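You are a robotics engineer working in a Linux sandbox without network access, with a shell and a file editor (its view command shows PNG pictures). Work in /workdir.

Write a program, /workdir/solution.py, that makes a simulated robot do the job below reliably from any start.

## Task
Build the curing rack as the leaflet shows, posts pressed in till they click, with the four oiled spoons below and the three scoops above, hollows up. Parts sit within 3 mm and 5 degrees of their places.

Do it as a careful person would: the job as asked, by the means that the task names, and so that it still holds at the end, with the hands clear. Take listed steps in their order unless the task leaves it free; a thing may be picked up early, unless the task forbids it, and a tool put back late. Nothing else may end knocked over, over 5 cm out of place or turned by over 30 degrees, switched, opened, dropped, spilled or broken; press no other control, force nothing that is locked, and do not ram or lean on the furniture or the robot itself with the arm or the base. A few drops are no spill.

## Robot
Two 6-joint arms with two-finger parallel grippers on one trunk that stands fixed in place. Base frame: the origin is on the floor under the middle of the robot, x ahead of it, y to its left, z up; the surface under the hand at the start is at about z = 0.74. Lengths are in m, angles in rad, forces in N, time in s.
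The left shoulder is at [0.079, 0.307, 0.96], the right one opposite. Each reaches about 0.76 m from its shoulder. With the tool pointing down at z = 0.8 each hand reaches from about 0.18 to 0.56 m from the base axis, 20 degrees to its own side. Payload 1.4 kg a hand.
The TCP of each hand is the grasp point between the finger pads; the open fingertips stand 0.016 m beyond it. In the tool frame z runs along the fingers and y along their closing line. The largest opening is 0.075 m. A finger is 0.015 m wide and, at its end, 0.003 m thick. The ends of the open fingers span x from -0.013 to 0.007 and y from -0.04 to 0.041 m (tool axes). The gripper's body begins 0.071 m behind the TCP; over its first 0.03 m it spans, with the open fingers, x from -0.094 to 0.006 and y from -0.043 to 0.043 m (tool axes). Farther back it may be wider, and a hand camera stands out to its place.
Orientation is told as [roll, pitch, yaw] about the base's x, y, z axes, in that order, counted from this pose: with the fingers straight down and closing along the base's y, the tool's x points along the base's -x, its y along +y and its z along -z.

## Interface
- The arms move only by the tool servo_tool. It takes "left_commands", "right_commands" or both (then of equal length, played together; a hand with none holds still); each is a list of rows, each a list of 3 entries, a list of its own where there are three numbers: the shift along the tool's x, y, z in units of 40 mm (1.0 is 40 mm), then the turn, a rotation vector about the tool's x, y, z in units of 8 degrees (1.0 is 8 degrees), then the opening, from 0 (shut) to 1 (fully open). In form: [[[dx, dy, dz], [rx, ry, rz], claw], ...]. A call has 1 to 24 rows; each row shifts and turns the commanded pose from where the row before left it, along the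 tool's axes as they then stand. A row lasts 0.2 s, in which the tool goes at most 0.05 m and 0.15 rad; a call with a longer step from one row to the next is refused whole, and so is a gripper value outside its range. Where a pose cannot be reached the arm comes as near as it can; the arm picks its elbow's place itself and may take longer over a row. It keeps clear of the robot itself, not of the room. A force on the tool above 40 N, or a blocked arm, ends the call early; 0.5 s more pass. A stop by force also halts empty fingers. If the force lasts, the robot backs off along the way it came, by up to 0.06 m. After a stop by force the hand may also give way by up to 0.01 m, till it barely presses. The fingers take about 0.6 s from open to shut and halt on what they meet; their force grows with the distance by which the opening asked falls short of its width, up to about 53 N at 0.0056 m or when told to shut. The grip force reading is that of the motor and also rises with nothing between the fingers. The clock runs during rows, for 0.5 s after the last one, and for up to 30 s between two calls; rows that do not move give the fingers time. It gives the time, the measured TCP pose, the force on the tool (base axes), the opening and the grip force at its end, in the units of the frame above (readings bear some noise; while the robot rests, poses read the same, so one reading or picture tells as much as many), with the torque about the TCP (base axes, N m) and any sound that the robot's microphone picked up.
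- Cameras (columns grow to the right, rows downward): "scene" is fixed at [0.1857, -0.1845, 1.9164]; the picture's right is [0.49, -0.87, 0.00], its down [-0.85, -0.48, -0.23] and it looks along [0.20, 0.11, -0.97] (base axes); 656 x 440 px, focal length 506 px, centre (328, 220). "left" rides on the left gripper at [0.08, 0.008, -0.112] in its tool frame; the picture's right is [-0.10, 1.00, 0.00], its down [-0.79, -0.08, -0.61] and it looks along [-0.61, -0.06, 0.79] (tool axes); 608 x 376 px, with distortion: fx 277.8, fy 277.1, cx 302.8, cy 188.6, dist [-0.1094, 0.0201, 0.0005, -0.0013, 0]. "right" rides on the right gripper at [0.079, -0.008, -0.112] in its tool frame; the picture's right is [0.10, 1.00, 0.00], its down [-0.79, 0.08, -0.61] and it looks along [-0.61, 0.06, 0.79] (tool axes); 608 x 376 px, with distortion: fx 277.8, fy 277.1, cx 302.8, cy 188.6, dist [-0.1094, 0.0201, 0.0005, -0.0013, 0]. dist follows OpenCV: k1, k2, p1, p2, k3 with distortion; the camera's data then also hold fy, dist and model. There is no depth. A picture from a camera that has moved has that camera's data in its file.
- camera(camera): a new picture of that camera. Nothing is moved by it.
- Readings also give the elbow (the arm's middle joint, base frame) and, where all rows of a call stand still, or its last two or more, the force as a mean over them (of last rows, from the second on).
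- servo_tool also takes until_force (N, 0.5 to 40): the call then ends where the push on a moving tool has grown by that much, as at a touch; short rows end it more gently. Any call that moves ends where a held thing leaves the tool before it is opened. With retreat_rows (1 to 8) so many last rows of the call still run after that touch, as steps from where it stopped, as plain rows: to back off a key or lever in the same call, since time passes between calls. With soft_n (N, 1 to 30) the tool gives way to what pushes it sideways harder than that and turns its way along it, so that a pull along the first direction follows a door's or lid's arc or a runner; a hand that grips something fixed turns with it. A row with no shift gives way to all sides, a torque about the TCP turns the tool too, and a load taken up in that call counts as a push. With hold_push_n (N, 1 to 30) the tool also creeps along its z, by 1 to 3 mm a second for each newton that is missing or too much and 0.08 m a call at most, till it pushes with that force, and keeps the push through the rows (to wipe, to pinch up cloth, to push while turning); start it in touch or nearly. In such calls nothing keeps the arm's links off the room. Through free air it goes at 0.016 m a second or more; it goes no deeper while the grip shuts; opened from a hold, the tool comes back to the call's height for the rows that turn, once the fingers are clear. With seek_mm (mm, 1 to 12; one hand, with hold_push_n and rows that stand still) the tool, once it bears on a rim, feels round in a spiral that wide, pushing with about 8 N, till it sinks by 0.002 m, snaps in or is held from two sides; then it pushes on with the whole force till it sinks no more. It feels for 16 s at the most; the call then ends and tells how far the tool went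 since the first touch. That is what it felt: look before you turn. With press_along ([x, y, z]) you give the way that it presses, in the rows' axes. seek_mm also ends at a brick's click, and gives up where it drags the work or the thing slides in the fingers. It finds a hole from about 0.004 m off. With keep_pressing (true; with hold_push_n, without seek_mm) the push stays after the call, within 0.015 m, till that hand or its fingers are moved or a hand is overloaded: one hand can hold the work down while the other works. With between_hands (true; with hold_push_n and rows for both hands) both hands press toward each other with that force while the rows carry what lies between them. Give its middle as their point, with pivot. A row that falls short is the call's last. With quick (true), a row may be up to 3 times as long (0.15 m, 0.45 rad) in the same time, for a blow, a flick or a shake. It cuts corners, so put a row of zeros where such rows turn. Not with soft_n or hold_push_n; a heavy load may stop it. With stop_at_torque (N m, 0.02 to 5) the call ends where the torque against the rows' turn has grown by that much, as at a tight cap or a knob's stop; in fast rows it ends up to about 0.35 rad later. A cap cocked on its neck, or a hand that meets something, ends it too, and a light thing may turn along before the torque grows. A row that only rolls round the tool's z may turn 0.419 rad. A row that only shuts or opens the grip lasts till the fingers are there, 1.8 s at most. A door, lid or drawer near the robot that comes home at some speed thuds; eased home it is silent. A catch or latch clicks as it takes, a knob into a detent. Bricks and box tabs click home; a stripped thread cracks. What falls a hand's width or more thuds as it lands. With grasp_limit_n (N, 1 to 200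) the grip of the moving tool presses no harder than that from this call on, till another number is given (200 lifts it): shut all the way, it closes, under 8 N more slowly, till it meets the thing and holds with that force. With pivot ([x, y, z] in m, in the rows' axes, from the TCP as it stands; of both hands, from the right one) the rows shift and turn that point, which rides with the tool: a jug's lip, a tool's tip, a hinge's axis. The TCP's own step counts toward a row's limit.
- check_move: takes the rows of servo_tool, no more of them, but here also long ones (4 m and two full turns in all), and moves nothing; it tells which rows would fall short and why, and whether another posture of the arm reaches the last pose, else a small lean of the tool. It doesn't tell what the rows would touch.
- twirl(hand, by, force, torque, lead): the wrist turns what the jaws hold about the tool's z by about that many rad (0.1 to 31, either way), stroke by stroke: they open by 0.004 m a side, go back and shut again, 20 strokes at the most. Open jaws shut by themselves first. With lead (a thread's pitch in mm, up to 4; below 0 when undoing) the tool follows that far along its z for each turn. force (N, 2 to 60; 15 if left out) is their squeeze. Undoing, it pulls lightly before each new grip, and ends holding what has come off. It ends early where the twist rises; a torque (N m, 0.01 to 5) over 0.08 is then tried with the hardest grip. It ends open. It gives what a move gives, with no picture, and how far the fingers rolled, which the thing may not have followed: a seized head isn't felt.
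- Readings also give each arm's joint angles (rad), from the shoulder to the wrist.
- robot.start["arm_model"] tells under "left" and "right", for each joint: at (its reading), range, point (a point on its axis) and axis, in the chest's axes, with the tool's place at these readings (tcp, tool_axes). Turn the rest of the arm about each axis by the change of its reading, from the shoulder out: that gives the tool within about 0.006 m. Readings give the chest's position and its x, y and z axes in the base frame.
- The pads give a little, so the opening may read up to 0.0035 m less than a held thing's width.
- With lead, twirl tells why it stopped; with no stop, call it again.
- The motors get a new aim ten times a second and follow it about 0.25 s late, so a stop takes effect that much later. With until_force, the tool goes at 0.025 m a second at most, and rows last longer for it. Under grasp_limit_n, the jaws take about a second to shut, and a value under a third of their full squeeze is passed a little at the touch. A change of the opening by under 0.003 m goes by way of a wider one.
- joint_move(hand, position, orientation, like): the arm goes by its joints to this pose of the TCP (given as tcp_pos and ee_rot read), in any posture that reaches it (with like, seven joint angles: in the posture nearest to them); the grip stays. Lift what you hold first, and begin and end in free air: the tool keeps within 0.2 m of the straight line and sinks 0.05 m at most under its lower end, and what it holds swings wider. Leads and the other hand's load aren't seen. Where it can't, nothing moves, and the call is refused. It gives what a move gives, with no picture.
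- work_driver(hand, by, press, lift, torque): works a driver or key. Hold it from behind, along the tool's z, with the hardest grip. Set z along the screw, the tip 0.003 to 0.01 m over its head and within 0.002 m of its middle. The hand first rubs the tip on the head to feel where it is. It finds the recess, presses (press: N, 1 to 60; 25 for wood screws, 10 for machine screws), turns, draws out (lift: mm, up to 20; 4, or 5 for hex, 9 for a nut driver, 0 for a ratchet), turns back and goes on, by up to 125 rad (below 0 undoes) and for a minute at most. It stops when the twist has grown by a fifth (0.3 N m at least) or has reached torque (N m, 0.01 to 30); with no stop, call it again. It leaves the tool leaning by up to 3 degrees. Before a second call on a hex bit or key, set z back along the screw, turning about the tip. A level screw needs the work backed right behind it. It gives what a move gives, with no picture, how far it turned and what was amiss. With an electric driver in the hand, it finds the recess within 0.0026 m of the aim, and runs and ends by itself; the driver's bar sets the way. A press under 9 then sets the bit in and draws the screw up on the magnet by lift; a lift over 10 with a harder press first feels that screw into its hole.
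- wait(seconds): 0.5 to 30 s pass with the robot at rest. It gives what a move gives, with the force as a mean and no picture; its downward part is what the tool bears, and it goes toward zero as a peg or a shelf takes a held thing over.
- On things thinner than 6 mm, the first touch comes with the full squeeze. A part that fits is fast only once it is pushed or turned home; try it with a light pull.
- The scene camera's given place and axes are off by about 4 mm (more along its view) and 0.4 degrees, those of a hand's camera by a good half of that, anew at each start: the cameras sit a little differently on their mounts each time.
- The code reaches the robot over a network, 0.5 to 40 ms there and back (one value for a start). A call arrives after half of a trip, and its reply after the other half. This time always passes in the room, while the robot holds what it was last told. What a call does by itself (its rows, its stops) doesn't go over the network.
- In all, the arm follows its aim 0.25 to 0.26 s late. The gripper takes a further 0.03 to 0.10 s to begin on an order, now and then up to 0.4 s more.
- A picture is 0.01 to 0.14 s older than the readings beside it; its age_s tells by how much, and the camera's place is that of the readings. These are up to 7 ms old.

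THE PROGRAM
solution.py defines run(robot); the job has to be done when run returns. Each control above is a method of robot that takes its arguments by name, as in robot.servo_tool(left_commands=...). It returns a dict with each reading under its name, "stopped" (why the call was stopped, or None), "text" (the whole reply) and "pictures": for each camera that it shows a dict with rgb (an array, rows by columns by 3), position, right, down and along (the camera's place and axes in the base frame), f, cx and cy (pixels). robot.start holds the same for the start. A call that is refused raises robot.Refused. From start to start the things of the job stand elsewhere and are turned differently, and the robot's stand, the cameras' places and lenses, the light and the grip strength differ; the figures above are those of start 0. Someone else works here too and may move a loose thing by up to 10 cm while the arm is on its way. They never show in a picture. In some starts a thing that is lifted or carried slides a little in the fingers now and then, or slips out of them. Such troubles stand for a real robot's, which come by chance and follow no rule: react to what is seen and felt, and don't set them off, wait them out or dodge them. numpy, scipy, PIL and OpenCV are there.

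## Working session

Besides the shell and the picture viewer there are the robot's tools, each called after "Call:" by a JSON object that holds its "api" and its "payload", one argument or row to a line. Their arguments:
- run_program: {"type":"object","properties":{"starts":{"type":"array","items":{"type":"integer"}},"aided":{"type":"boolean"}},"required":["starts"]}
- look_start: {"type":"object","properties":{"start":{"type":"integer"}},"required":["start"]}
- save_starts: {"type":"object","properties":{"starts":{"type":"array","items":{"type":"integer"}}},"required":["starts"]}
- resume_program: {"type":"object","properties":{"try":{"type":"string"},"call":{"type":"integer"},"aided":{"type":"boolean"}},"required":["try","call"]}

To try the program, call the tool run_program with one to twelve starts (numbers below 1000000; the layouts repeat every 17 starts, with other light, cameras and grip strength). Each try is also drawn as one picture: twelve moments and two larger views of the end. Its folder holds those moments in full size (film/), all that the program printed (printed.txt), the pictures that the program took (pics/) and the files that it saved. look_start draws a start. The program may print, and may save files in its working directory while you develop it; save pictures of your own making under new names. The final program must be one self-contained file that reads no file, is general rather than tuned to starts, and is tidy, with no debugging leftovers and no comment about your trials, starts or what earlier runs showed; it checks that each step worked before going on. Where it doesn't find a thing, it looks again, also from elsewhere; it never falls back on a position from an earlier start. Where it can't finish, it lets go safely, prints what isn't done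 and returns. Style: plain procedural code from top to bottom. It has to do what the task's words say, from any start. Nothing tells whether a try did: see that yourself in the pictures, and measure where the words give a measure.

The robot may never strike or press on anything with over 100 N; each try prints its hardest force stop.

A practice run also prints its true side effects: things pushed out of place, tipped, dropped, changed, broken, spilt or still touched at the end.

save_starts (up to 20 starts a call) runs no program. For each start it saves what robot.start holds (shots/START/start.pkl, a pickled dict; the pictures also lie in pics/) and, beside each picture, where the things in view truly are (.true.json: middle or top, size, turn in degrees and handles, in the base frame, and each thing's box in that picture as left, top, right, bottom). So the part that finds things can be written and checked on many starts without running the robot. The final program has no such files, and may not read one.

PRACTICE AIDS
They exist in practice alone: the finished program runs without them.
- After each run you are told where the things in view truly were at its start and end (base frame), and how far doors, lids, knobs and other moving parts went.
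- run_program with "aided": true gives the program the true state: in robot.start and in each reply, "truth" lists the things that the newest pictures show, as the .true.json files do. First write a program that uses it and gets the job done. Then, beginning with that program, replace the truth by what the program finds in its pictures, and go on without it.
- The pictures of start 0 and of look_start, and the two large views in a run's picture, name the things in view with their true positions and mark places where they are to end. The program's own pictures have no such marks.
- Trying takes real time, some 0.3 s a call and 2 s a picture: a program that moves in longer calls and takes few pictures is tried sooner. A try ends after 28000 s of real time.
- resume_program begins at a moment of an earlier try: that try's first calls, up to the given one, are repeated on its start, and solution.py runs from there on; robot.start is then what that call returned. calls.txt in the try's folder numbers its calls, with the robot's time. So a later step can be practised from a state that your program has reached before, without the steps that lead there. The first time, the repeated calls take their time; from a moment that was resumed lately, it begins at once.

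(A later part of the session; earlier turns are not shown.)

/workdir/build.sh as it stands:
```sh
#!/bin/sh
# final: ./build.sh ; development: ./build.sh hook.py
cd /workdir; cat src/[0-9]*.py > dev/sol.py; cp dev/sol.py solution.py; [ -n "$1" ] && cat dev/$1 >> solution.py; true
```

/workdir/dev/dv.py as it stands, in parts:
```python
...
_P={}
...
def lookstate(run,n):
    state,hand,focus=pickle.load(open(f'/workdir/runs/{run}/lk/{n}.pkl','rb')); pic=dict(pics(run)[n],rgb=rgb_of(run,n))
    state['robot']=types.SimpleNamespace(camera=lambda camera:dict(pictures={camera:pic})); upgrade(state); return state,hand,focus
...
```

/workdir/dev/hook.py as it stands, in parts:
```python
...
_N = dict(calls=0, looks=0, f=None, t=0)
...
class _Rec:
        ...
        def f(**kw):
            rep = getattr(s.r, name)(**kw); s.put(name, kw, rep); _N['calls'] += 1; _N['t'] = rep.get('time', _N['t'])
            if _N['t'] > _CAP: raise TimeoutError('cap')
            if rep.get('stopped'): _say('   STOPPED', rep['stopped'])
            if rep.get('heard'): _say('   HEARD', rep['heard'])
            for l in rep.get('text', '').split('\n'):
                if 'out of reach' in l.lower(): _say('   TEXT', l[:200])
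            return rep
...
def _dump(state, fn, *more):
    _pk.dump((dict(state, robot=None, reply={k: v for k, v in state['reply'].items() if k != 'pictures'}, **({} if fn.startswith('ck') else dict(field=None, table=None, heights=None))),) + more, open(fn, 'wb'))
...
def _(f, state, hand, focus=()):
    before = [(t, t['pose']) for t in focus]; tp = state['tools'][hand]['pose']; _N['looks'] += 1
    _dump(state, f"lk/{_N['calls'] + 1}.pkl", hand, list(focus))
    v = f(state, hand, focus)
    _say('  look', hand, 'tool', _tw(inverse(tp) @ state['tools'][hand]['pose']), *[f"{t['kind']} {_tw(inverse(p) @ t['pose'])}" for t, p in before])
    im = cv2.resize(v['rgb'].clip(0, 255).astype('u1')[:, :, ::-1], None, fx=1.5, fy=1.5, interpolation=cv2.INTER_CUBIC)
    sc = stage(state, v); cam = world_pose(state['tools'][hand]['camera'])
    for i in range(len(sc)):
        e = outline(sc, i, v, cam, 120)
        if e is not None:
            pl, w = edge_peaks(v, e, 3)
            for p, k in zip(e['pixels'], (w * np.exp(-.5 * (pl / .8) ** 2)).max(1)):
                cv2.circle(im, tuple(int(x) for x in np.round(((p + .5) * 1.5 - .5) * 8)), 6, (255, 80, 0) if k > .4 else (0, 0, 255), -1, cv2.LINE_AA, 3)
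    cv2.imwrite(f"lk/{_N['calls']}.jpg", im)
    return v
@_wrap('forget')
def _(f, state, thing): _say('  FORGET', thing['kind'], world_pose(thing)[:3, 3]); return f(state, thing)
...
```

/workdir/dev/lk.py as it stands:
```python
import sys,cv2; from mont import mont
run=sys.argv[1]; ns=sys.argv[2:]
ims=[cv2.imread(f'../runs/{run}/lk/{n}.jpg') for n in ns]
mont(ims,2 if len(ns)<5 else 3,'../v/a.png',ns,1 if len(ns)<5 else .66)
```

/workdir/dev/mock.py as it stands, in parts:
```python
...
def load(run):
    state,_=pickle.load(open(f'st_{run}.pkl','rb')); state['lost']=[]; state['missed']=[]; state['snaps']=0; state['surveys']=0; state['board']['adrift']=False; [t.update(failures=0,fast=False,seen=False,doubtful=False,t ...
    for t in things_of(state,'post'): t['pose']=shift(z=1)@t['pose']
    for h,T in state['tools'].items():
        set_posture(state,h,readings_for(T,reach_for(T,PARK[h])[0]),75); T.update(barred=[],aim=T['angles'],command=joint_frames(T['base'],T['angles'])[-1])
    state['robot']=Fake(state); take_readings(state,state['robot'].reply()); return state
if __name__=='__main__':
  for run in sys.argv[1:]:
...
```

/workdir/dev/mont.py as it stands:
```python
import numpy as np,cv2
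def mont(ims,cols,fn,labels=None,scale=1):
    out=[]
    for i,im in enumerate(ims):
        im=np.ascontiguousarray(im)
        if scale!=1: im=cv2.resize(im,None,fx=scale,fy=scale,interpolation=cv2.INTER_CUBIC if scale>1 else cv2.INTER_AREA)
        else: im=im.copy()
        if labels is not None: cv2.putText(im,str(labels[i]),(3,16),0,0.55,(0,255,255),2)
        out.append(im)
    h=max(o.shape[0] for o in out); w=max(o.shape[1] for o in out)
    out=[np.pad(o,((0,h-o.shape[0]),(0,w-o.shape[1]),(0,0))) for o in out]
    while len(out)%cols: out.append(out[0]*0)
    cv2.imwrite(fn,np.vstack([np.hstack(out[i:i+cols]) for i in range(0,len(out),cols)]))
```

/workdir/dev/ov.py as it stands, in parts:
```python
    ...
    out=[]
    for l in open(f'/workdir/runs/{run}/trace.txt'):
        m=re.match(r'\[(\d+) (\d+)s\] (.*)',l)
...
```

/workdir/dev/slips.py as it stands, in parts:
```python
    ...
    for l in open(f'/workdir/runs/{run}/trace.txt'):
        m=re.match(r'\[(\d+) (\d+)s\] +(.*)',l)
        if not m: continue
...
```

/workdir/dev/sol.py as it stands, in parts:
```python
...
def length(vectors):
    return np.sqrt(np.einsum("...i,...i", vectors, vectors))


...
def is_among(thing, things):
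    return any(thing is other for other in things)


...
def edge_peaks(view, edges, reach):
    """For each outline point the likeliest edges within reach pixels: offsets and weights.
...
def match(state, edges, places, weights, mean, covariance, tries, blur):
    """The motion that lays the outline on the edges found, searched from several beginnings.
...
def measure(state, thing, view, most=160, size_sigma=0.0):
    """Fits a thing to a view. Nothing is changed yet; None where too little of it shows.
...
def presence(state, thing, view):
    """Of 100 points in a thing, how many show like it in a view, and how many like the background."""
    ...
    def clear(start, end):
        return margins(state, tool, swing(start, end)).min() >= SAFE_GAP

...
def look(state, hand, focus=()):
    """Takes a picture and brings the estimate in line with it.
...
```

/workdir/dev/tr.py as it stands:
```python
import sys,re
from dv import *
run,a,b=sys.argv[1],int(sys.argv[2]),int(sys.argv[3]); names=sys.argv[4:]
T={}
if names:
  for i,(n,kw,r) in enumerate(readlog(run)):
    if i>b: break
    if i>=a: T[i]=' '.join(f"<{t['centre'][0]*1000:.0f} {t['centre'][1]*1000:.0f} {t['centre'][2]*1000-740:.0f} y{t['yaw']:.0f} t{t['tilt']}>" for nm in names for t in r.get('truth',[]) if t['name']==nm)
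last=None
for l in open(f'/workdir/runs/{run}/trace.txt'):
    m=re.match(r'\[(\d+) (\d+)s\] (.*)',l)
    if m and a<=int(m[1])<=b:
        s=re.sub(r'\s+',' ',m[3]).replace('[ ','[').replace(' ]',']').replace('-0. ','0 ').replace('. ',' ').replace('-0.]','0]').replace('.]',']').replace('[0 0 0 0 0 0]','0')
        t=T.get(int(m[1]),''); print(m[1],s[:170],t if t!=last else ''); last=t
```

View /workdir/v/a.png

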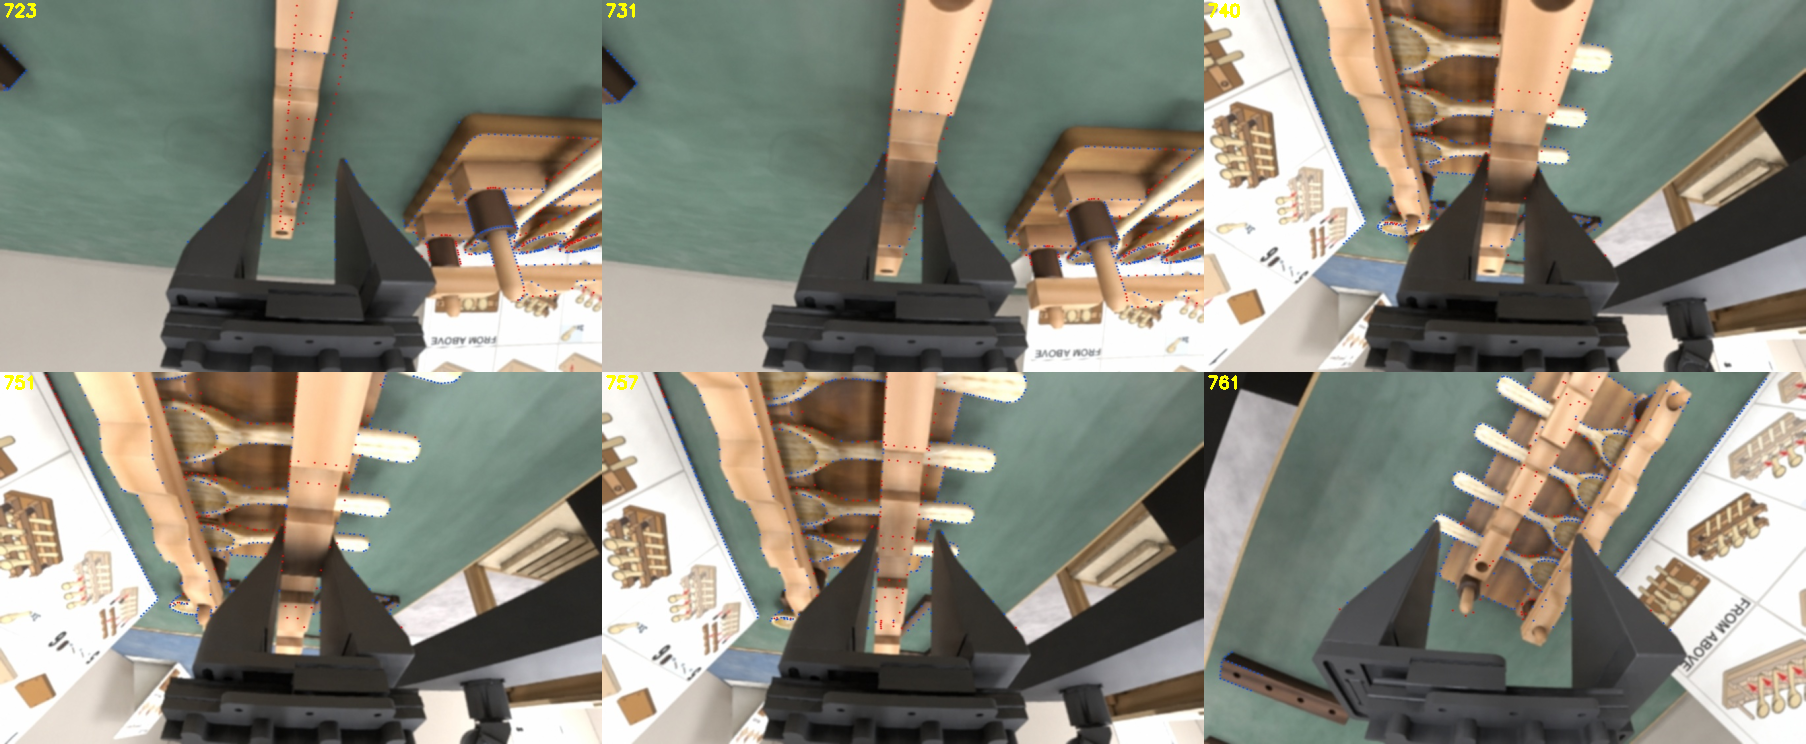

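```bash
cd /workdir/dev; ls ../runs | tr '\n' ' ' | cut -c1-2500; cat > sup.py <<'E'
from dv import *
import re
def detail(state,t,view):
    fit=measure(state,t,view)
    if not fit: return 0,0,0,0,(0,0)
    e=fit['edges']; pl,w=edge_peaks(view,e,3); s=(w*np.exp(-.5*(pl/1.2)**2)).max(1)
    cross=abs(e['rows'][:,0])>0.3*length(e['rows'][:,:3])
    return fit['support'],fit['shown'],s[cross].mean() if cross.any() else 0,cross.sum()*e['step'],presence(state,t,view)
def phases(run):
    out=[];ph=None;pend=[]
    for l in open(f'/workdir/runs/{run}/trace.txt'):
        m=re.match(r'\[(\d+) (\d+)s\] +(.*)',l)
        if not m: continue
        n,s=int(m[1]),m[3]
        if s.startswith('PLAN'): ph='hover'; pend=[]
        elif s.startswith('look'):
            if ph in('hover','low','hand','line'): out.append((n,ph)); ph=dict(hover='low',low='hand',hand='line',line=None)[ph]
            else: pend.append(n)
        elif s.startswith('pick False'): ph=None
        elif s.startswith('put'): pend=[]
        elif s.startswith('inspect'): out+=[(k,'insp') for k in pend]; pend=[]
    return out
if __name__=='__main__':
  for run in sys.argv[1:]:
    R=[]
    for n,ph in phases(run):
        state,hand,focus=lookstate(run,n)
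        view=look(state,hand,focus)
        for t in focus:
            if t['kind']!='board' and is_among(t,state['things']): R.append((run,n,ph,t['kind'])+detail(state,t,view))
    pickle.dump(R,open(f'/tmp/sup_{run}.pkl','wb'))
    import dv; dv._P.clear()
E
cd ..; ./build.sh; cd dev; time (ls ../runs | grep -E '^(019|021)' | xargs -P2 -n1 timeout 550 python3 sup.py)
```

```text
002_start1 003_start1 004_start1 004_start18 005_start1 005_start10 005_start18 005_start3 006_start34 006_start35 006_start36 006_start37 006_start38 006_start39 006_start40 006_start41 006_start42 007_start43 007_start44 007_start45 007_start46 007_start47 007_start48 007_start49 007_start50 008_start1 008_start3 009_start3 010_start52 010_start53 010_start54 010_start55 010_start56 010_start57 010_start60 010_start61 011_start1 012_start1 012_start2 012_start3 012_start4 012_start5 012_start6 013_start1 013_start2 013_start5 014_start1 014_start2 015_start53 015_start55 015_start56 015_start57 015_start58 015_start63 015_start64 015_start66 016_start68 016_start73 016_start74 016_start75 016_start76 016_start77 016_start78 016_start79 016_start80 016_start81 016_start83 016_start84 017_start0 018_start100 018_start101 018_start85 018_start86 018_start87 018_start88 018_start89 018_start93 018_start94 018_start96 018_start98 018_start99 019_start102 019_start104 019_start107 019_start108 019_start109 019_start110 019_start112 019_start113 019_start114 019_start115 019_start117 019_start118 020_start100 020_start118 021_start119 021_start120 021_start122 021_start123 021_start125 021_start127 021_start128 021_start131 021_start132 021_start133 021_start134 021_start135 Traceback (most recent call last):
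  File "/workdir/dev/sup.py", line 27, in <module>
    state,hand,focus=lookstate(run,n)
                     ~~~~~~~~~^^^^^^^
  File "/workdir/dev/dv.py", line 94, in lookstate
    state,hand,focus=pickle.load(open(f'/workdir/runs/{run}/lk/{n}.pkl','rb')); pic=dict(pics(run)[n],rgb=rgb_of(run,n))
                                 ~~~~^^^^^^^^^^^^^^^^^^^^^^^^^^^^^^^^^^^^^^^^
FileNotFoundError: [Errno 2] No such file or directory: '/workdir/runs/021_start134/lk/806.pkl'

real	3m20.831s
user	6m12.429s
sys	0m5.418s
```

```bash
cd /workdir/dev; python3 - <<'E'
s=open('hook.py').read()
s=s.replace('''    _dump(state, f"lk/{_N['calls'] + 1}.pkl", hand, list(focus))
    v = f(state, hand, focus)
''','''    n = _N['calls'] + 1; _dump(state, f"lk/{n}.pkl", hand, list(focus))
    v = f(state, hand, focus); n, _N['calls'] = _N['calls'], n
''').replace('''im)
    return v''','''im); _N['calls'] = n
    return v''')
open('hook.py','w').write(s)
from dv import *
R=sum([pickle.load(open(f,'rb')) for f in sorted(glob.glob('/tmp/sup_*.pkl'))],[])
for ph in('hover','low','hand','line','insp'):
    for k in('comb','post','spacer','spoon','scoop'):
        r=[x for x in R if x[2]==ph and x[3].endswith(k)]
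        a=np.array([x[4:8] for x in r])
        print(ph,k,len(r),'sup',np.percentile(a[:,0],[0,2,5,10,25,50]),'shown',np.percentile(a[:,1],[0,5,50]).round(),*(['cross',np.percentile(a[:,2],[0,2,5,10,25,50]),np.percentile(a[:,3],[0,5,50]).round()] if k=='comb' else []))
for x in R:
    if x[3].endswith('comb') and x[2]!='low' and (x[4]<.45 or x[6]<.4): print(x[0][-3:],*x[1:4],np.array(x[4:8]),*x[8])
E
```

```text
hover comb 93 sup [0.07 0.49 0.58 0.61 0.68 0.72] shown [403. 442. 711.] cross [0.   0.   0.   0.51 0.74 0.79] [  0.   0. 114.]
hover post 108 sup [0.16 0.26 0.59 0.67 0.75 0.82] shown [ 60. 133. 204.]
hover spacer 89 sup [0.49 0.61 0.63 0.68 0.73 0.76] shown [201. 234. 264.]
hover spoon 114 sup [0.54 0.61 0.63 0.66 0.71 0.75] shown [416. 450. 591.]
hover scoop 152 sup [0.   0.   0.25 0.5  0.63 0.67] shown [  0. 157. 507.]
low comb 93 sup [0.05 0.39 0.47 0.51 0.59 0.65] shown [509. 575. 737.] cross [0.   0.   0.   0.36 0.72 0.79] [  0.   0. 171.]
low post 108 sup [0.   0.16 0.42 0.51 0.63 0.76] shown [  0. 124. 258.]
low spacer 89 sup [0.   0.42 0.48 0.5  0.58 0.65] shown [  0. 234. 315.]
low spoon 110 sup [0.47 0.53 0.56 0.58 0.64 0.7 ] shown [296. 446. 649.]
low scoop 150 sup [0.   0.25 0.4  0.45 0.55 0.63] shown [  0. 114. 460.]
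hand comb 93 sup [0.35 0.46 0.52 0.6  0.67 0.73] shown [358. 429. 628.] cross [0.   0.   0.   0.26 0.73 0.79] [  0.   0. 177.]
hand post 103 sup [0.23 0.44 0.55 0.61 0.69 0.76] shown [ 75. 104. 189.]
hand spacer 89 sup [0.38 0.48 0.53 0.59 0.63 0.72] shown [177. 206. 234.]
hand spoon 109 sup [0.56 0.67 0.71 0.75 0.8  0.83] shown [229. 391. 482.]
hand scoop 116 sup [0.25 0.3  0.42 0.52 0.61 0.71] shown [205. 264. 344.]
line comb 91 sup [0.39 0.5  0.56 0.58 0.64 0.71] shown [307. 391. 593.] cross [0.   0.   0.   0.44 0.72 0.81] [  0.   0. 177.]
line post 104 sup [0.5  0.57 0.6  0.62 0.67 0.73] shown [ 87. 147. 198.]
line spacer 89 sup [0.22 0.39 0.43 0.5  0.56 0.61] shown [156. 190. 219.]
line spoon 108 sup [0.59 0.66 0.69 0.73 0.75 0.78] shown [238. 410. 481.]
line scoop 111 sup [0.29 0.43 0.54 0.58 0.63 0.67] shown [183. 227. 313.]
insp comb 88 sup [0.23 0.61 0.7  0.72 0.78 0.85] shown [229. 273. 798.] cross [0.   0.   0.   0.   0.73 0.9 ] [  0.   0. 199.]
insp post 184 sup [0.   0.   0.   0.   0.68 0.8 ] shown [ 0.  0. 81.]
insp spacer 88 sup [0.   0.   0.   0.   0.   0.68] shown [ 0.  0. 68.]
insp spoon 404 sup [0.56 0.62 0.63 0.66 0.7  0.74] shown [162. 335. 503.]
insp scoop 196 sup [0.35 0.59 0.62 0.64 0.7  0.74] shown [141. 239. 390.]
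102 286 insp spoon bowl comb [  0.93 322.24   0.     0.  ] 0 0
102 664 insp scoop bowl comb [  0.89 269.25   0.     0.  ] 9 0
108 276 insp spoon bowl comb [  0.86 252.22   0.     0.  ] 0 0
109 207 hand spoon bowl comb [  0.63 482.74   0.     0.  ] 49 0
109 210 line spoon bowl comb [  0.79 451.54   0.     0.  ] 5 0
109 233 insp spoon bowl comb [  0.95 300.16   0.     0.  ] 1 0
109 588 hover scoop bowl comb [  0.52 619.03   0.     0.  ] 59 0
109 596 hand scoop bowl comb [  0.68 379.58   0.     0.  ] 41 0
109 599 line scoop bowl comb [  0.58 390.73   0.     0.  ] 41 0
109 612 hover scoop bowl comb [  0.68 650.25   0.     0.  ] 65 0
109 643 insp scoop bowl comb [  0.91 251.24   0.     0.  ] 11 0
113 297 insp spoon bowl comb [  0.85 779.54   0.     0.  ] 0 0
113 667 hover scoop bowl comb [  0.33 766.09   0.75  74.38] 45 1
113 674 hand scoop bowl comb [  0.35 413.29   0.25  42.17] 40 2
113 678 line scoop bowl comb [  0.65 379.31   0.1   50.57] 7 2
115 228 insp spoon bowl comb [  0.9  617.93   0.     0.  ] 0 0
115 578 hover scoop bowl comb [  0.6  583.67   0.     0.  ] 59 0
115 586 hand scoop bowl comb [  0.64 357.64   0.     0.  ] 40 0
115 589 line scoop bowl comb [  0.56 307.48   0.     0.  ] 2 1
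117 278 insp spoon bowl comb [  0.92 303.2    0.     0.  ] 0 0
117 660 hover scoop bowl comb [  0.63 403.01   0.01   6.5 ] 84 0
118 770 insp spoon bowl comb [  0.85 820.44   0.     0.  ] 0 0
118 1214 insp scoop bowl comb [  0.85 614.96   0.     0.  ] 8 0
119 242 insp spoon bowl comb [  0.95 301.98   0.     0.  ] 0 0
120 238 insp spoon bowl comb [  0.85 922.69   0.     0.  ] 0 0
122 209 hand spoon bowl comb [  0.73 419.     0.     0.  ] 51 0
122 212 line spoon bowl comb [  0.85 370.66   0.     0.  ] 15 0
122 240 insp spoon bowl comb [  0.89 845.85   0.     0.  ] 0 0
123 285 insp spoon bowl comb [  0.85 315.66   0.     0.  ] 2 0
125 276 insp spoon bowl comb [  0.9 279.8   0.    0. ] 1 0
127 246 insp spoon bowl comb [  0.86 641.67   0.     0.  ] 0 0
128 219 hover spoon bowl comb [  0.61 631.55   0.     0.  ] 60 0
128 228 hand spoon bowl comb [  0.53 495.25   0.     0.  ] 46 0
128 231 line spoon bowl comb [  0.75 484.44   0.     0.  ] 5 0
128 265 insp spoon bowl comb [  0.84 866.23   0.     0.  ] 0 0
128 651 hand scoop bowl comb [  0.59 526.96   0.25  43.19] 72 0
131 693 hover scoop bowl comb [  0.74 410.98   0.4   18.97] 76 0
131 703 line scoop bowl comb [   0.44 1025.62    0.6   112.4 ] 74 1
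132 245 hand spoon bowl comb [  0.69 413.47   0.     0.  ] 48 0
132 248 line spoon bowl comb [  0.64 403.95   0.     0.  ] 48 0
132 297 insp spoon bowl comb [  0.85 643.66   0.     0.  ] 0 0
132 666 hover scoop bowl comb [   0.59 1098.23    0.      0.  ] 53 0
132 673 hand scoop bowl comb [  0.64 486.45   0.     0.  ] 44 0
132 677 line scoop bowl comb [  0.52 380.15   0.     0.  ] 5 2
132 723 hover scoop handle comb [  0.07 987.93   0.19 358.58] 56 18
132 731 hand scoop handle comb [  0.38 471.07   0.43 188.43] 75 1
132 734 line scoop handle comb [  0.39 414.83   0.44 165.93] 32 1
132 761 insp scoop handle comb [  0.23 544.27   0.18 244.37] 3 2
133 216 hover spoon bowl comb [  0.71 585.33   0.     0.  ] 58 0
133 224 hand spoon bowl comb [  0.72 459.29   0.     0.  ] 47 0
133 227 line spoon bowl comb [  0.79 449.36   0.     0.  ] 9 0
133 686 hand scoop bowl comb [  0.8  471.43   0.3    9.07] 72 0
135 259 insp spoon bowl comb [  0.94 229.28   0.     0.  ] 0 0
135 663 insp scoop bowl comb [  0.86 657.88   0.     0.  ] 10 0
```

```bash
cd /workdir/dev; python3 tr.py 021_start120 680 900 'oiled scoop' | grep -vE "^[0-9]+ +(slide|settle|travel .* True|look [a-z]+ tool \[[^]]*\] *$)[^<]*$" | cut -c1-230
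```

```text
680  look right tool [-1 -0.8 0.5 0.2 -0.1 0.1] scoop handle comb [-0.1 0 0.1 0 0 0.1] <559 486 10 y-78 t0> <593 342 10 y-89 t0> <487 225 24 y-1 t0>
680  inspect None 
680 STEP scoop handle comb True [1 0.5] 
680 PLAN scoop [66 9.5 80] left at [571.4 301.8 26.4] tilt 26 pinch [42.2 -19.1 20] w 12.0 cost 21.7 skew 6 roll 25 
685  look left tool [-1.8 -0.1 0.2 0 -0.3 0] scoop [-0.2 -0.3 -0.1 0 0 0] 
688  look left tool [-1 -0.6 0 0.1 -0.1 0.1] scoop [-0.2 0 -0.1 0 0 0] 
690  claw 0 -> 5.9 <559 486 10 y-78 t0> <593 346 12 y-85 t11> <487 225 24 y-1 t0>
691  slide [576.6 304.4 32.2] err [2 -0.7 -1.2] [-0.1 0 0] F [0.6 0.6 0.7] <559 486 10 y-78 t0> <595 346 12 y-84 t12> <487 225 24 y-1 t0>
692  slide [576.6 304.4 63.4] err [1.9 0.2 -4.8] [-0.2 0.1 0.1] F [0.5 0.4 -4.7] <559 486 10 y-78 t0> <594 346 38 y-84 t13> <487 225 24 y-1 t0>
693  look left tool [0.8 -0.6 0.8 0.1 0.1 -0.1] scoop [-0.1 -3.9 -1.9 -9.9 1.5 3] 
693  pick True 
696  travel left [330.5 -221 38.5] True err [0 -0.3 0.8] <559 486 10 y-78 t0> <374 -224 25 y-150 t1> <487 225 24 y-1 t0>
697  look left tool [-1.8 0.4 -0.4 0 -0.3 0.1] scoop [0 -0.2 0.1 -0.4 0.1 0.2] board 0 
698  settle [-1.2 -1.7 11.5] -> [1.6 0.5 1.2] [-0.2 -0.4 0] n 1 e1.36 <559 486 10 y-78 t0> <375 -223 15 y-151 t1> <487 225 24 y-1 t0>
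699  look left tool [-1 -0.3 -0.1 0 -0.1 0.1] scoop [0 0 0 -0.1 0.1 0.1] board 0 
699  line_up True 
703  lower [0.8 -0.2 5.2] -> [1.2 -1.9 0.9] [-0.7 -1.2 0.2] F [-1.3 4.4 4.6] <559 486 10 y-78 t0> <377 -224 11 y-150 t2> <487 225 24 y-1 t0>
704  look left tool [-0.3 1.3 -0.4 -0.2 0 -0.1] scoop [0 0 0 -0.1 0 0] board 0 
704  feel 0.2 of 0 [-0.9 1.3 0.2 1 0.8 0.4] 
704  lay True 
705  claw 15.8 -> 16.0 <559 486 10 y-78 t0> <378 -224 10 y-150 t0> <487 225 24 y-1 t0>
706  slide [318.8 -211.5 43.1] err [-0.4 -1.1 -5.5] [0.7 -0.2 0.8] F [4 -9 -4.2] <559 486 10 y-78 t0> <375 -223 10 y-156 t0> <487 225 24 y-1 t0>
708  FORGET scoop [381.5 -220.5 0] 
709  look left tool [0.7 -0.6 0.3 0.1 0.1 0] scoop 0 board 0 
709  put True scoop table [380 -219.8 0] off [1.6 0]  
709  set_aside None 
719 IDENTIFY 3 ['scoop'] -> [] 
719 PLAN scoop [66 9.5 80] left at [538.9 470.5 25.5] tilt 32 pinch [17.8 -19.1 20] w 12.0 cost 21.8 skew 2 roll -32 
723  look left tool [-0.3 -1.2 -0.6 0.2 -0.1 0] scoop [0.1 0 0 0.2 0 0.1] 
726  look left tool [-1.5 0.3 -0.5 0 -0.2 0] scoop [0.2 0.1 0 0.1 0.1 0.1] 
729  claw 0 -> 0.0 <617 535 9 y-107 t171> <375 -223 10 y-156 t0> <487 225 24 y-1 t0>
729  FORGET scoop [556.4 489.7 0] 
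730  claw 19.0 -> 18.8 
733  pick False 
743 IDENTIFY 3 ['scoop'] -> [] 
743 PLAN scoop [66 9.5 80] right at [395.8 -212.5 17.4] tilt 1 pinch [-18 0 6] w 29.0 cost 14.6 skew 0 roll -1 
748  look right tool [0.3 -0.1 -0.4 -0.1 0 0.2] scoop [-0.5 -0.1 0.4 0 0.1 0.1] 
751  look right tool [0 -0.1 -0.2 0 0 0.1] scoop [-0.1 -0.1 0 0 0 0] 
752  claw 0 -> 21.2 <617 535 9 y-107 t171> <375 -223 10 y-157 t1> <487 225 24 y-1 t0>
753  slide [396.6 -211.9 22.4] err [0.3 -0.3 -2.3] [0.1 0.1 0.1] F [0.3 -0.9 -1.2] <617 535 9 y-107 t171> <376 -223 10 y-157 t1> <487 225 24 y-1 t0>
754  slide [396.6 -211.9 53.6] err [0.4 -0.1 -3.1] [0.1 0.1 0] F [0.6 -0.2 -3.2] <617 535 9 y-107 t171> <376 -223 41 y-157 t1> <487 225 24 y-1 t0>
755  look right tool [0.3 0.1 0.6 0 0.1 0] scoop [-0.1 0.1 0 -0.9 0.1 -0.5] 
755  pick True 
757  travel right [254.2 -290.6 32.2] True err [1.1 0.6 0.9] <617 535 9 y-107 t171> <250 -309 23 y-91 t1> <487 225 24 y-1 t0>
758  look right tool [-0.1 0.5 0.1 -0.1 0 -0.1] scoop [-0.1 0 0 0.1 0 0] board 0 
759  settle [0.7 0.9 10.6] -> [-0.2 1.1 -0.4] [0.2 -0.1 0.5] n 1 e2.66 <617 535 9 y-107 t171> <248 -309 13 y-91 t1> <487 225 24 y-1 t0>
760  look right tool [0.1 -0.4 -0.1 0.1 0 0.1] scoop [0 0 0 0.1 0 0] board 0 
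760  line_up True 
762  lower [0.1 1.1 3.7] -> [-0.5 -0.7 1.2] [0.1 0 0.1] F [-2.7 3.8 15] <617 535 9 y-107 t171> <248 -309 10 y-91 t0> <487 225 24 y-1 t0>
763  look right tool [-0.6 -0.4 -0.1 0 0 -0.5] scoop [0 0 0 0.1 -0.1 0] board 0 
763  feel 1.2 of 0 [0.7 -0.5 1.2 0.1 0 0.1] 
763  lay True 
764  claw 31.2 -> 31.1 
766  slide [253.9 -291.2 74.7] err [2.1 -0.2 -2.4] [0.5 -0.1 0] F [0.2 0 -3.2] <617 535 9 y-107 t171> <249 -309 10 y-93 t0> <487 225 24 y-1 t0>
767  look right tool [-0.3 0.4 0.1 -0.1 -0.1 -0.2] scoop [-1.2 0.7 0 -0.3 -0.1 -1.5] board [0.3 0 0 0 0 0] 
767  put True scoop table [254.8 -309.9 0] off [0.6 1.5]  
767 PLAN scoop [66 9.5 80] right at [255.7 -288.2 17.8] tilt 20 pinch [-18 0 6] w 29.0 cost 2.0 skew 0 roll -0 
771  look right tool [-0.5 -0.9 0.4 0.2 -0.1 0] scoop [-0.4 -0.3 -0.2 0.1 0.1 0] 
774  look right tool [-0.4 -0.3 0.1 0.1 -0.1 0] scoop [-0.1 0 -0.1 0.1 0 0] 
781  claw 0 -> 20.9 <617 535 9 y-107 t171> <258 -312 10 y-95 t1> <487 225 24 y-1 t0>
782  slide [264.1 -286 21.7] err [10.5 2.2 -1.9] [-1.8 0.4 0.7] F [-0.1 -1.4 -0.3] <617 535 9 y-107 t171> <268 -310 11 y-95 t3> <487 225 24 y-1 t0>
783  STOPPED stopped in row 6 (right hand): the held thing left the tool; the commanded pose is now the measured one <617 535 9 y-107 t171> <276 -308 10 y-97 t0> <487 225 24 y-1 t0>
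783  FORGET scoop [279 -306.2 30.8] 
783  pick False 
793 IDENTIFY 3 ['scoop'] -> [] 
793 PLAN scoop [66 9.5 80] right at [284.3 -286.6 17.9] tilt 20 pinch [-18 0 6] w 29.0 cost 2.1 skew 0 roll 0 
796  look right tool [-0.4 -1 0.4 0.2 -0.1 0] scoop [-0.2 -0.3 -0.3 -0.2 -0.2 0] 
799  look right tool [-0.3 -0.2 0.1 0 0 0.1] scoop [-0.1 -0.1 0 -0.1 0.1 0] 
800  claw 0 -> 22.6 <617 535 9 y-107 t171> <277 -308 10 y-98 t2> <487 225 24 y-1 t0>
801  slide [284.3 -286.7 21.2] err [1.1 -0.1 -1] [-0.2 0.1 0] F [1.1 -0.3 -3] <617 535 9 y-107 t171> <279 -308 12 y-98 t2> <487 225 24 y-1 t0>
802  slide [284.3 -286.7 52.4] err [0.4 0.4 -1.3] [-0.1 0 0] F [1.5 -0.5 -3.6] <617 535 9 y-107 t171> <278 -308 43 y-98 t2> <487 225 24 y-1 t0>
803  look right tool [-0.1 0 0.1 0 0 0] scoop [-0.1 0.2 0.1 0.3 0.5 -0.5] 
803  pick True 
805  travel right [437.2 -44 121.2] True err [0.2 0.4 -0.2] <617 535 9 y-107 t171> <456 -47 114 y-2 t1> <487 225 24 y-1 t0>
806  look right tool [-1.6 -0.8 -0.5 0.1 -0.3 0.2] scoop [-0.1 0.2 0.1 0.6 0 0.3] board [-0.2 0 0 0 0 0] 
813  settle [2.2 -0.4 11] -> [0.4 -0.1 -0.5] [-0.2 0.6 0.4] n 7 e1.44 <617 535 9 y-107 t171> <453 -45 102 y-1 t0> <487 225 24 y-1 t0>
814  look right tool [1.2 1 0.4 -0.1 0.2 -0.1] scoop [-0.1 0 0 0.1 0.1 -0.1] board [0.2 0 0.1 0 0 0] 
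819  settle [-0.7 1.2 -1.4] -> [0.2 -0.2 0.8] [-0.2 0.9 0.5] n 5 e1.43 <617 535 9 y-107 t171> <454 -47 104 y-2 t0> <487 225 24 y-1 t0>
820  look right tool [0.2 -0.4 0.5 0.1 0 0.1] scoop [-0.1 0.1 0 0 0.2 0.1] board 0 
820  line_up True 
824  lower [0.1 -0.6 9.7] -> [-0.5 -0.4 -0.2] [-0.2 0.9 0.5] F [-5.8 -4.1 1] <617 535 9 y-107 t171> <454 -47 95 y-2 t0> <487 225 24 y-1 t0>
825  look right tool [-0.7 -0.1 -0.5 -0.1 -0.1 0.1] scoop [-0.1 0 0 0.2 0.2 0] board [-0.1 0 0 0 0 0] 
825  line_up True 
826  lower [-0.1 -0.6 4.1] -> [0.8 1.5 0.3] [0.2 0.9 0.5] F [-2.8 -3.1 2.2] <617 535 9 y-107 t171> <455 -46 91 y-2 t0> <487 225 24 y-1 t0>
826  lower [0.8 1.5 -3.2] -> [0.8 1.5 -3.2] [0.2 0.9 0.5] F [-2.8 -3.1 2.2] 
827  look right tool [-0.5 -0.8 0 0.1 0 0.1] scoop [0 0.1 0 0.2 0 0] board [-0.1 0 0 0 0 0] 
834  settle [1.3 0.6 -3] -> [-0.1 0 1.1] [0.6 0.8 0.5] n 7 e1.47 <617 535 9 y-107 t171> <454 -46 94 y-2 t0> <487 225 24 y-1 t0>
835  look right tool [0.4 0 0.4 0 0.1 0] scoop [0 0 0 0 0.1 0] board [0.1 0 0 0 0 0] 
835  line_up True 
837  lower [-0.4 0 4] -> [-0.1 -0.3 0.5] [0.5 1 0.4] F [-1.4 -1 2.4] <617 535 9 y-107 t171> <454 -46 91 y-2 t0> <487 225 24 y-1 t0>
838  look right tool [-0.4 0.3 -0.2 0 -0.1 0] scoop [0 0 0 0.1 0 0] board 0 
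838  feel 0.5 of 9 [-0.3 0.1 0.5 0.6 1.1 0.4] 
838  lay True 
839  claw 32.2 -> 32.2 <617 535 9 y-107 t171> <454 -46 90 y-2 t0> <487 225 24 y-1 t0>
842  look right tool [-0.2 -0.5 0.7 0.1 0 0.1] scoop [0.1 0.1 0 -0.1 0.1 0] board [-0.2 -0.1 0.1 0 0 0] 
842  put True scoop board [66 9.5 80] off [0.8 0.1]  
842 PLAN scoop [0 9.5 80] left at [618.6 558.2 16.1] tilt 44 pinch [-22 0 7] w 28.0 cost 20.6 skew 9 roll -0 
847  look left tool [-1.1 -0.5 -0.5 0.1 -0.1 -0.1] scoop [0 0.5 1.4 1.6 0 0.5] 
850  look left tool 0 scoop 0 
853  claw 0 -> 20.9 <614 537 9 y-114 t172> <454 -46 90 y-2 t0> <487 225 24 y-1 t0>
855  slide [620.4 557.9 49.2] err [0.1 -0.2 -6.7] [0 0 0] F [1.3 1.2 -3.8] <613 537 35 y-114 t172> <454 -46 90 y-2 t0> <487 225 24 y-1 t0>
856  look left tool 0 scoop 0 
857  slide [620.4 557.9 15] err [0.2 -0.2 8.2] [0 0.1 0.1] F [0.2 -1.3 2.7] <614 537 18 y-114 t172> <454 -46 90 y-2 t0> <487 225 24 y-1 t0>
858  claw 32.9 -> 32.9 <614 537 9 y-114 t171> <454 -46 90 y-2 t0> <487 225 24 y-1 t0>
858  FORGET scoop [612.8 541.9 26.6] 
860  leave None 
860  pick False 
869 IDENTIFY 3 ['scoop'] -> [] 
869 PLAN scoop [0 9.5 80] left at [617.5 558.2 16.4] tilt 36 pinch [-22 0 7] w 32.1 cost 26.8 skew 26 roll 1 
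872  look left tool [-0.9 0.7 -0.4 -0.1 -0.1 0] scoop [0.5 -0.5 2 1.6 -1.8 0] 
875  look left tool 0 scoop 0 
877  claw 0 -> 20.8 <608 544 9 y-139 t172> <454 -46 90 y-2 t0> <487 225 24 y-1 t0>
878  slide [619.5 558.1 18.3] err [1 0.3 -2.4] [-0.2 -0.4 -0.1] F [9.2 4.3 0.3] <608 545 9 y-139 t172> <454 -46 90 y-2 t0> <487 225 24 y-1 t0>
879  slide [619.5 558.1 49.5] err [-0.3 0.3 -7.4] [-0.3 -0.3 -0.1] F [1.9 1.2 -3.8] <607 544 34 y-139 t172> <454 -46 90 y-2 t0> <487 225 24 y-1 t0>
881  look left tool 0 scoop 0 
881  pick True 
882  slide [619.2 558.4 16.7] err [-1.6 -0.1 7.2] [-0.1 0.2 0] F [0.9 1 1.9] <606 544 17 y-139 t172> <454 -46 90 y-2 t0> <487 225 24 y-1 t0>
883  claw 33.1 -> 33.4 <605 544 9 y-137 t171> <454 -46 90 y-2 t0> <487 225 24 y-1 t0>
883  FORGET scoop [607.1 542.3 26] 
885  leave None 
885  set_aside None 
894 IDENTIFY 3 ['scoop'] -> [] 
894 PLAN scoop [0 9.5 80] left at [197.7 496.1 29.8] tilt 37 pinch [-13 0 8.5] w 28.0 cost 19.8 skew 12 roll -33 
897  FORGET scoop [205.6 480.2 18.9] 
897  look left tool [-0.9 0.5 -0.2 -0.1 -0.2 0] scoop 0 
897  pick False 
```

```bash
cd /workdir/dev; python3 lk.py 021_start120 688 726 847 850 856 1003; python3 tr.py 021_start120 723 731
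```

```text
723  look left tool [-0.3 -1.2 -0.6 0.2 -0.1 0] scoop [0.1 0 0 0.2 0 0.1] 
724  slide [528.4 473 42.7] err [0.2 -0.8 1] [-0.1 0 0] F [-1.2 0.7 2.7] 
725  slide [538.9 470.3 25.4] err [-1.1 0.2 -1.2] [0 0.5 -0.1] F [-6.7 -3.7 1.9] 
726  look left tool [-1.5 0.3 -0.5 0 -0.2 0] scoop [0.2 0.1 0 0.1 0.1 0.1] 
728  settle [-1.3 2 -0.8] -> [0.4 1 -0.8] [-0.4 0 -0.4] n 2 e1.50 
729  claw 0 -> 0.0 
729  FORGET scoop [556.4 489.7 0] 
730  claw 19.0 -> 18.8 
731  slide [527.3 472.4 46.2] err [1.9 -0.1 -4.3] [0.1 -0.2 -0.8] F [3.5 1.8 -3.3] 
```

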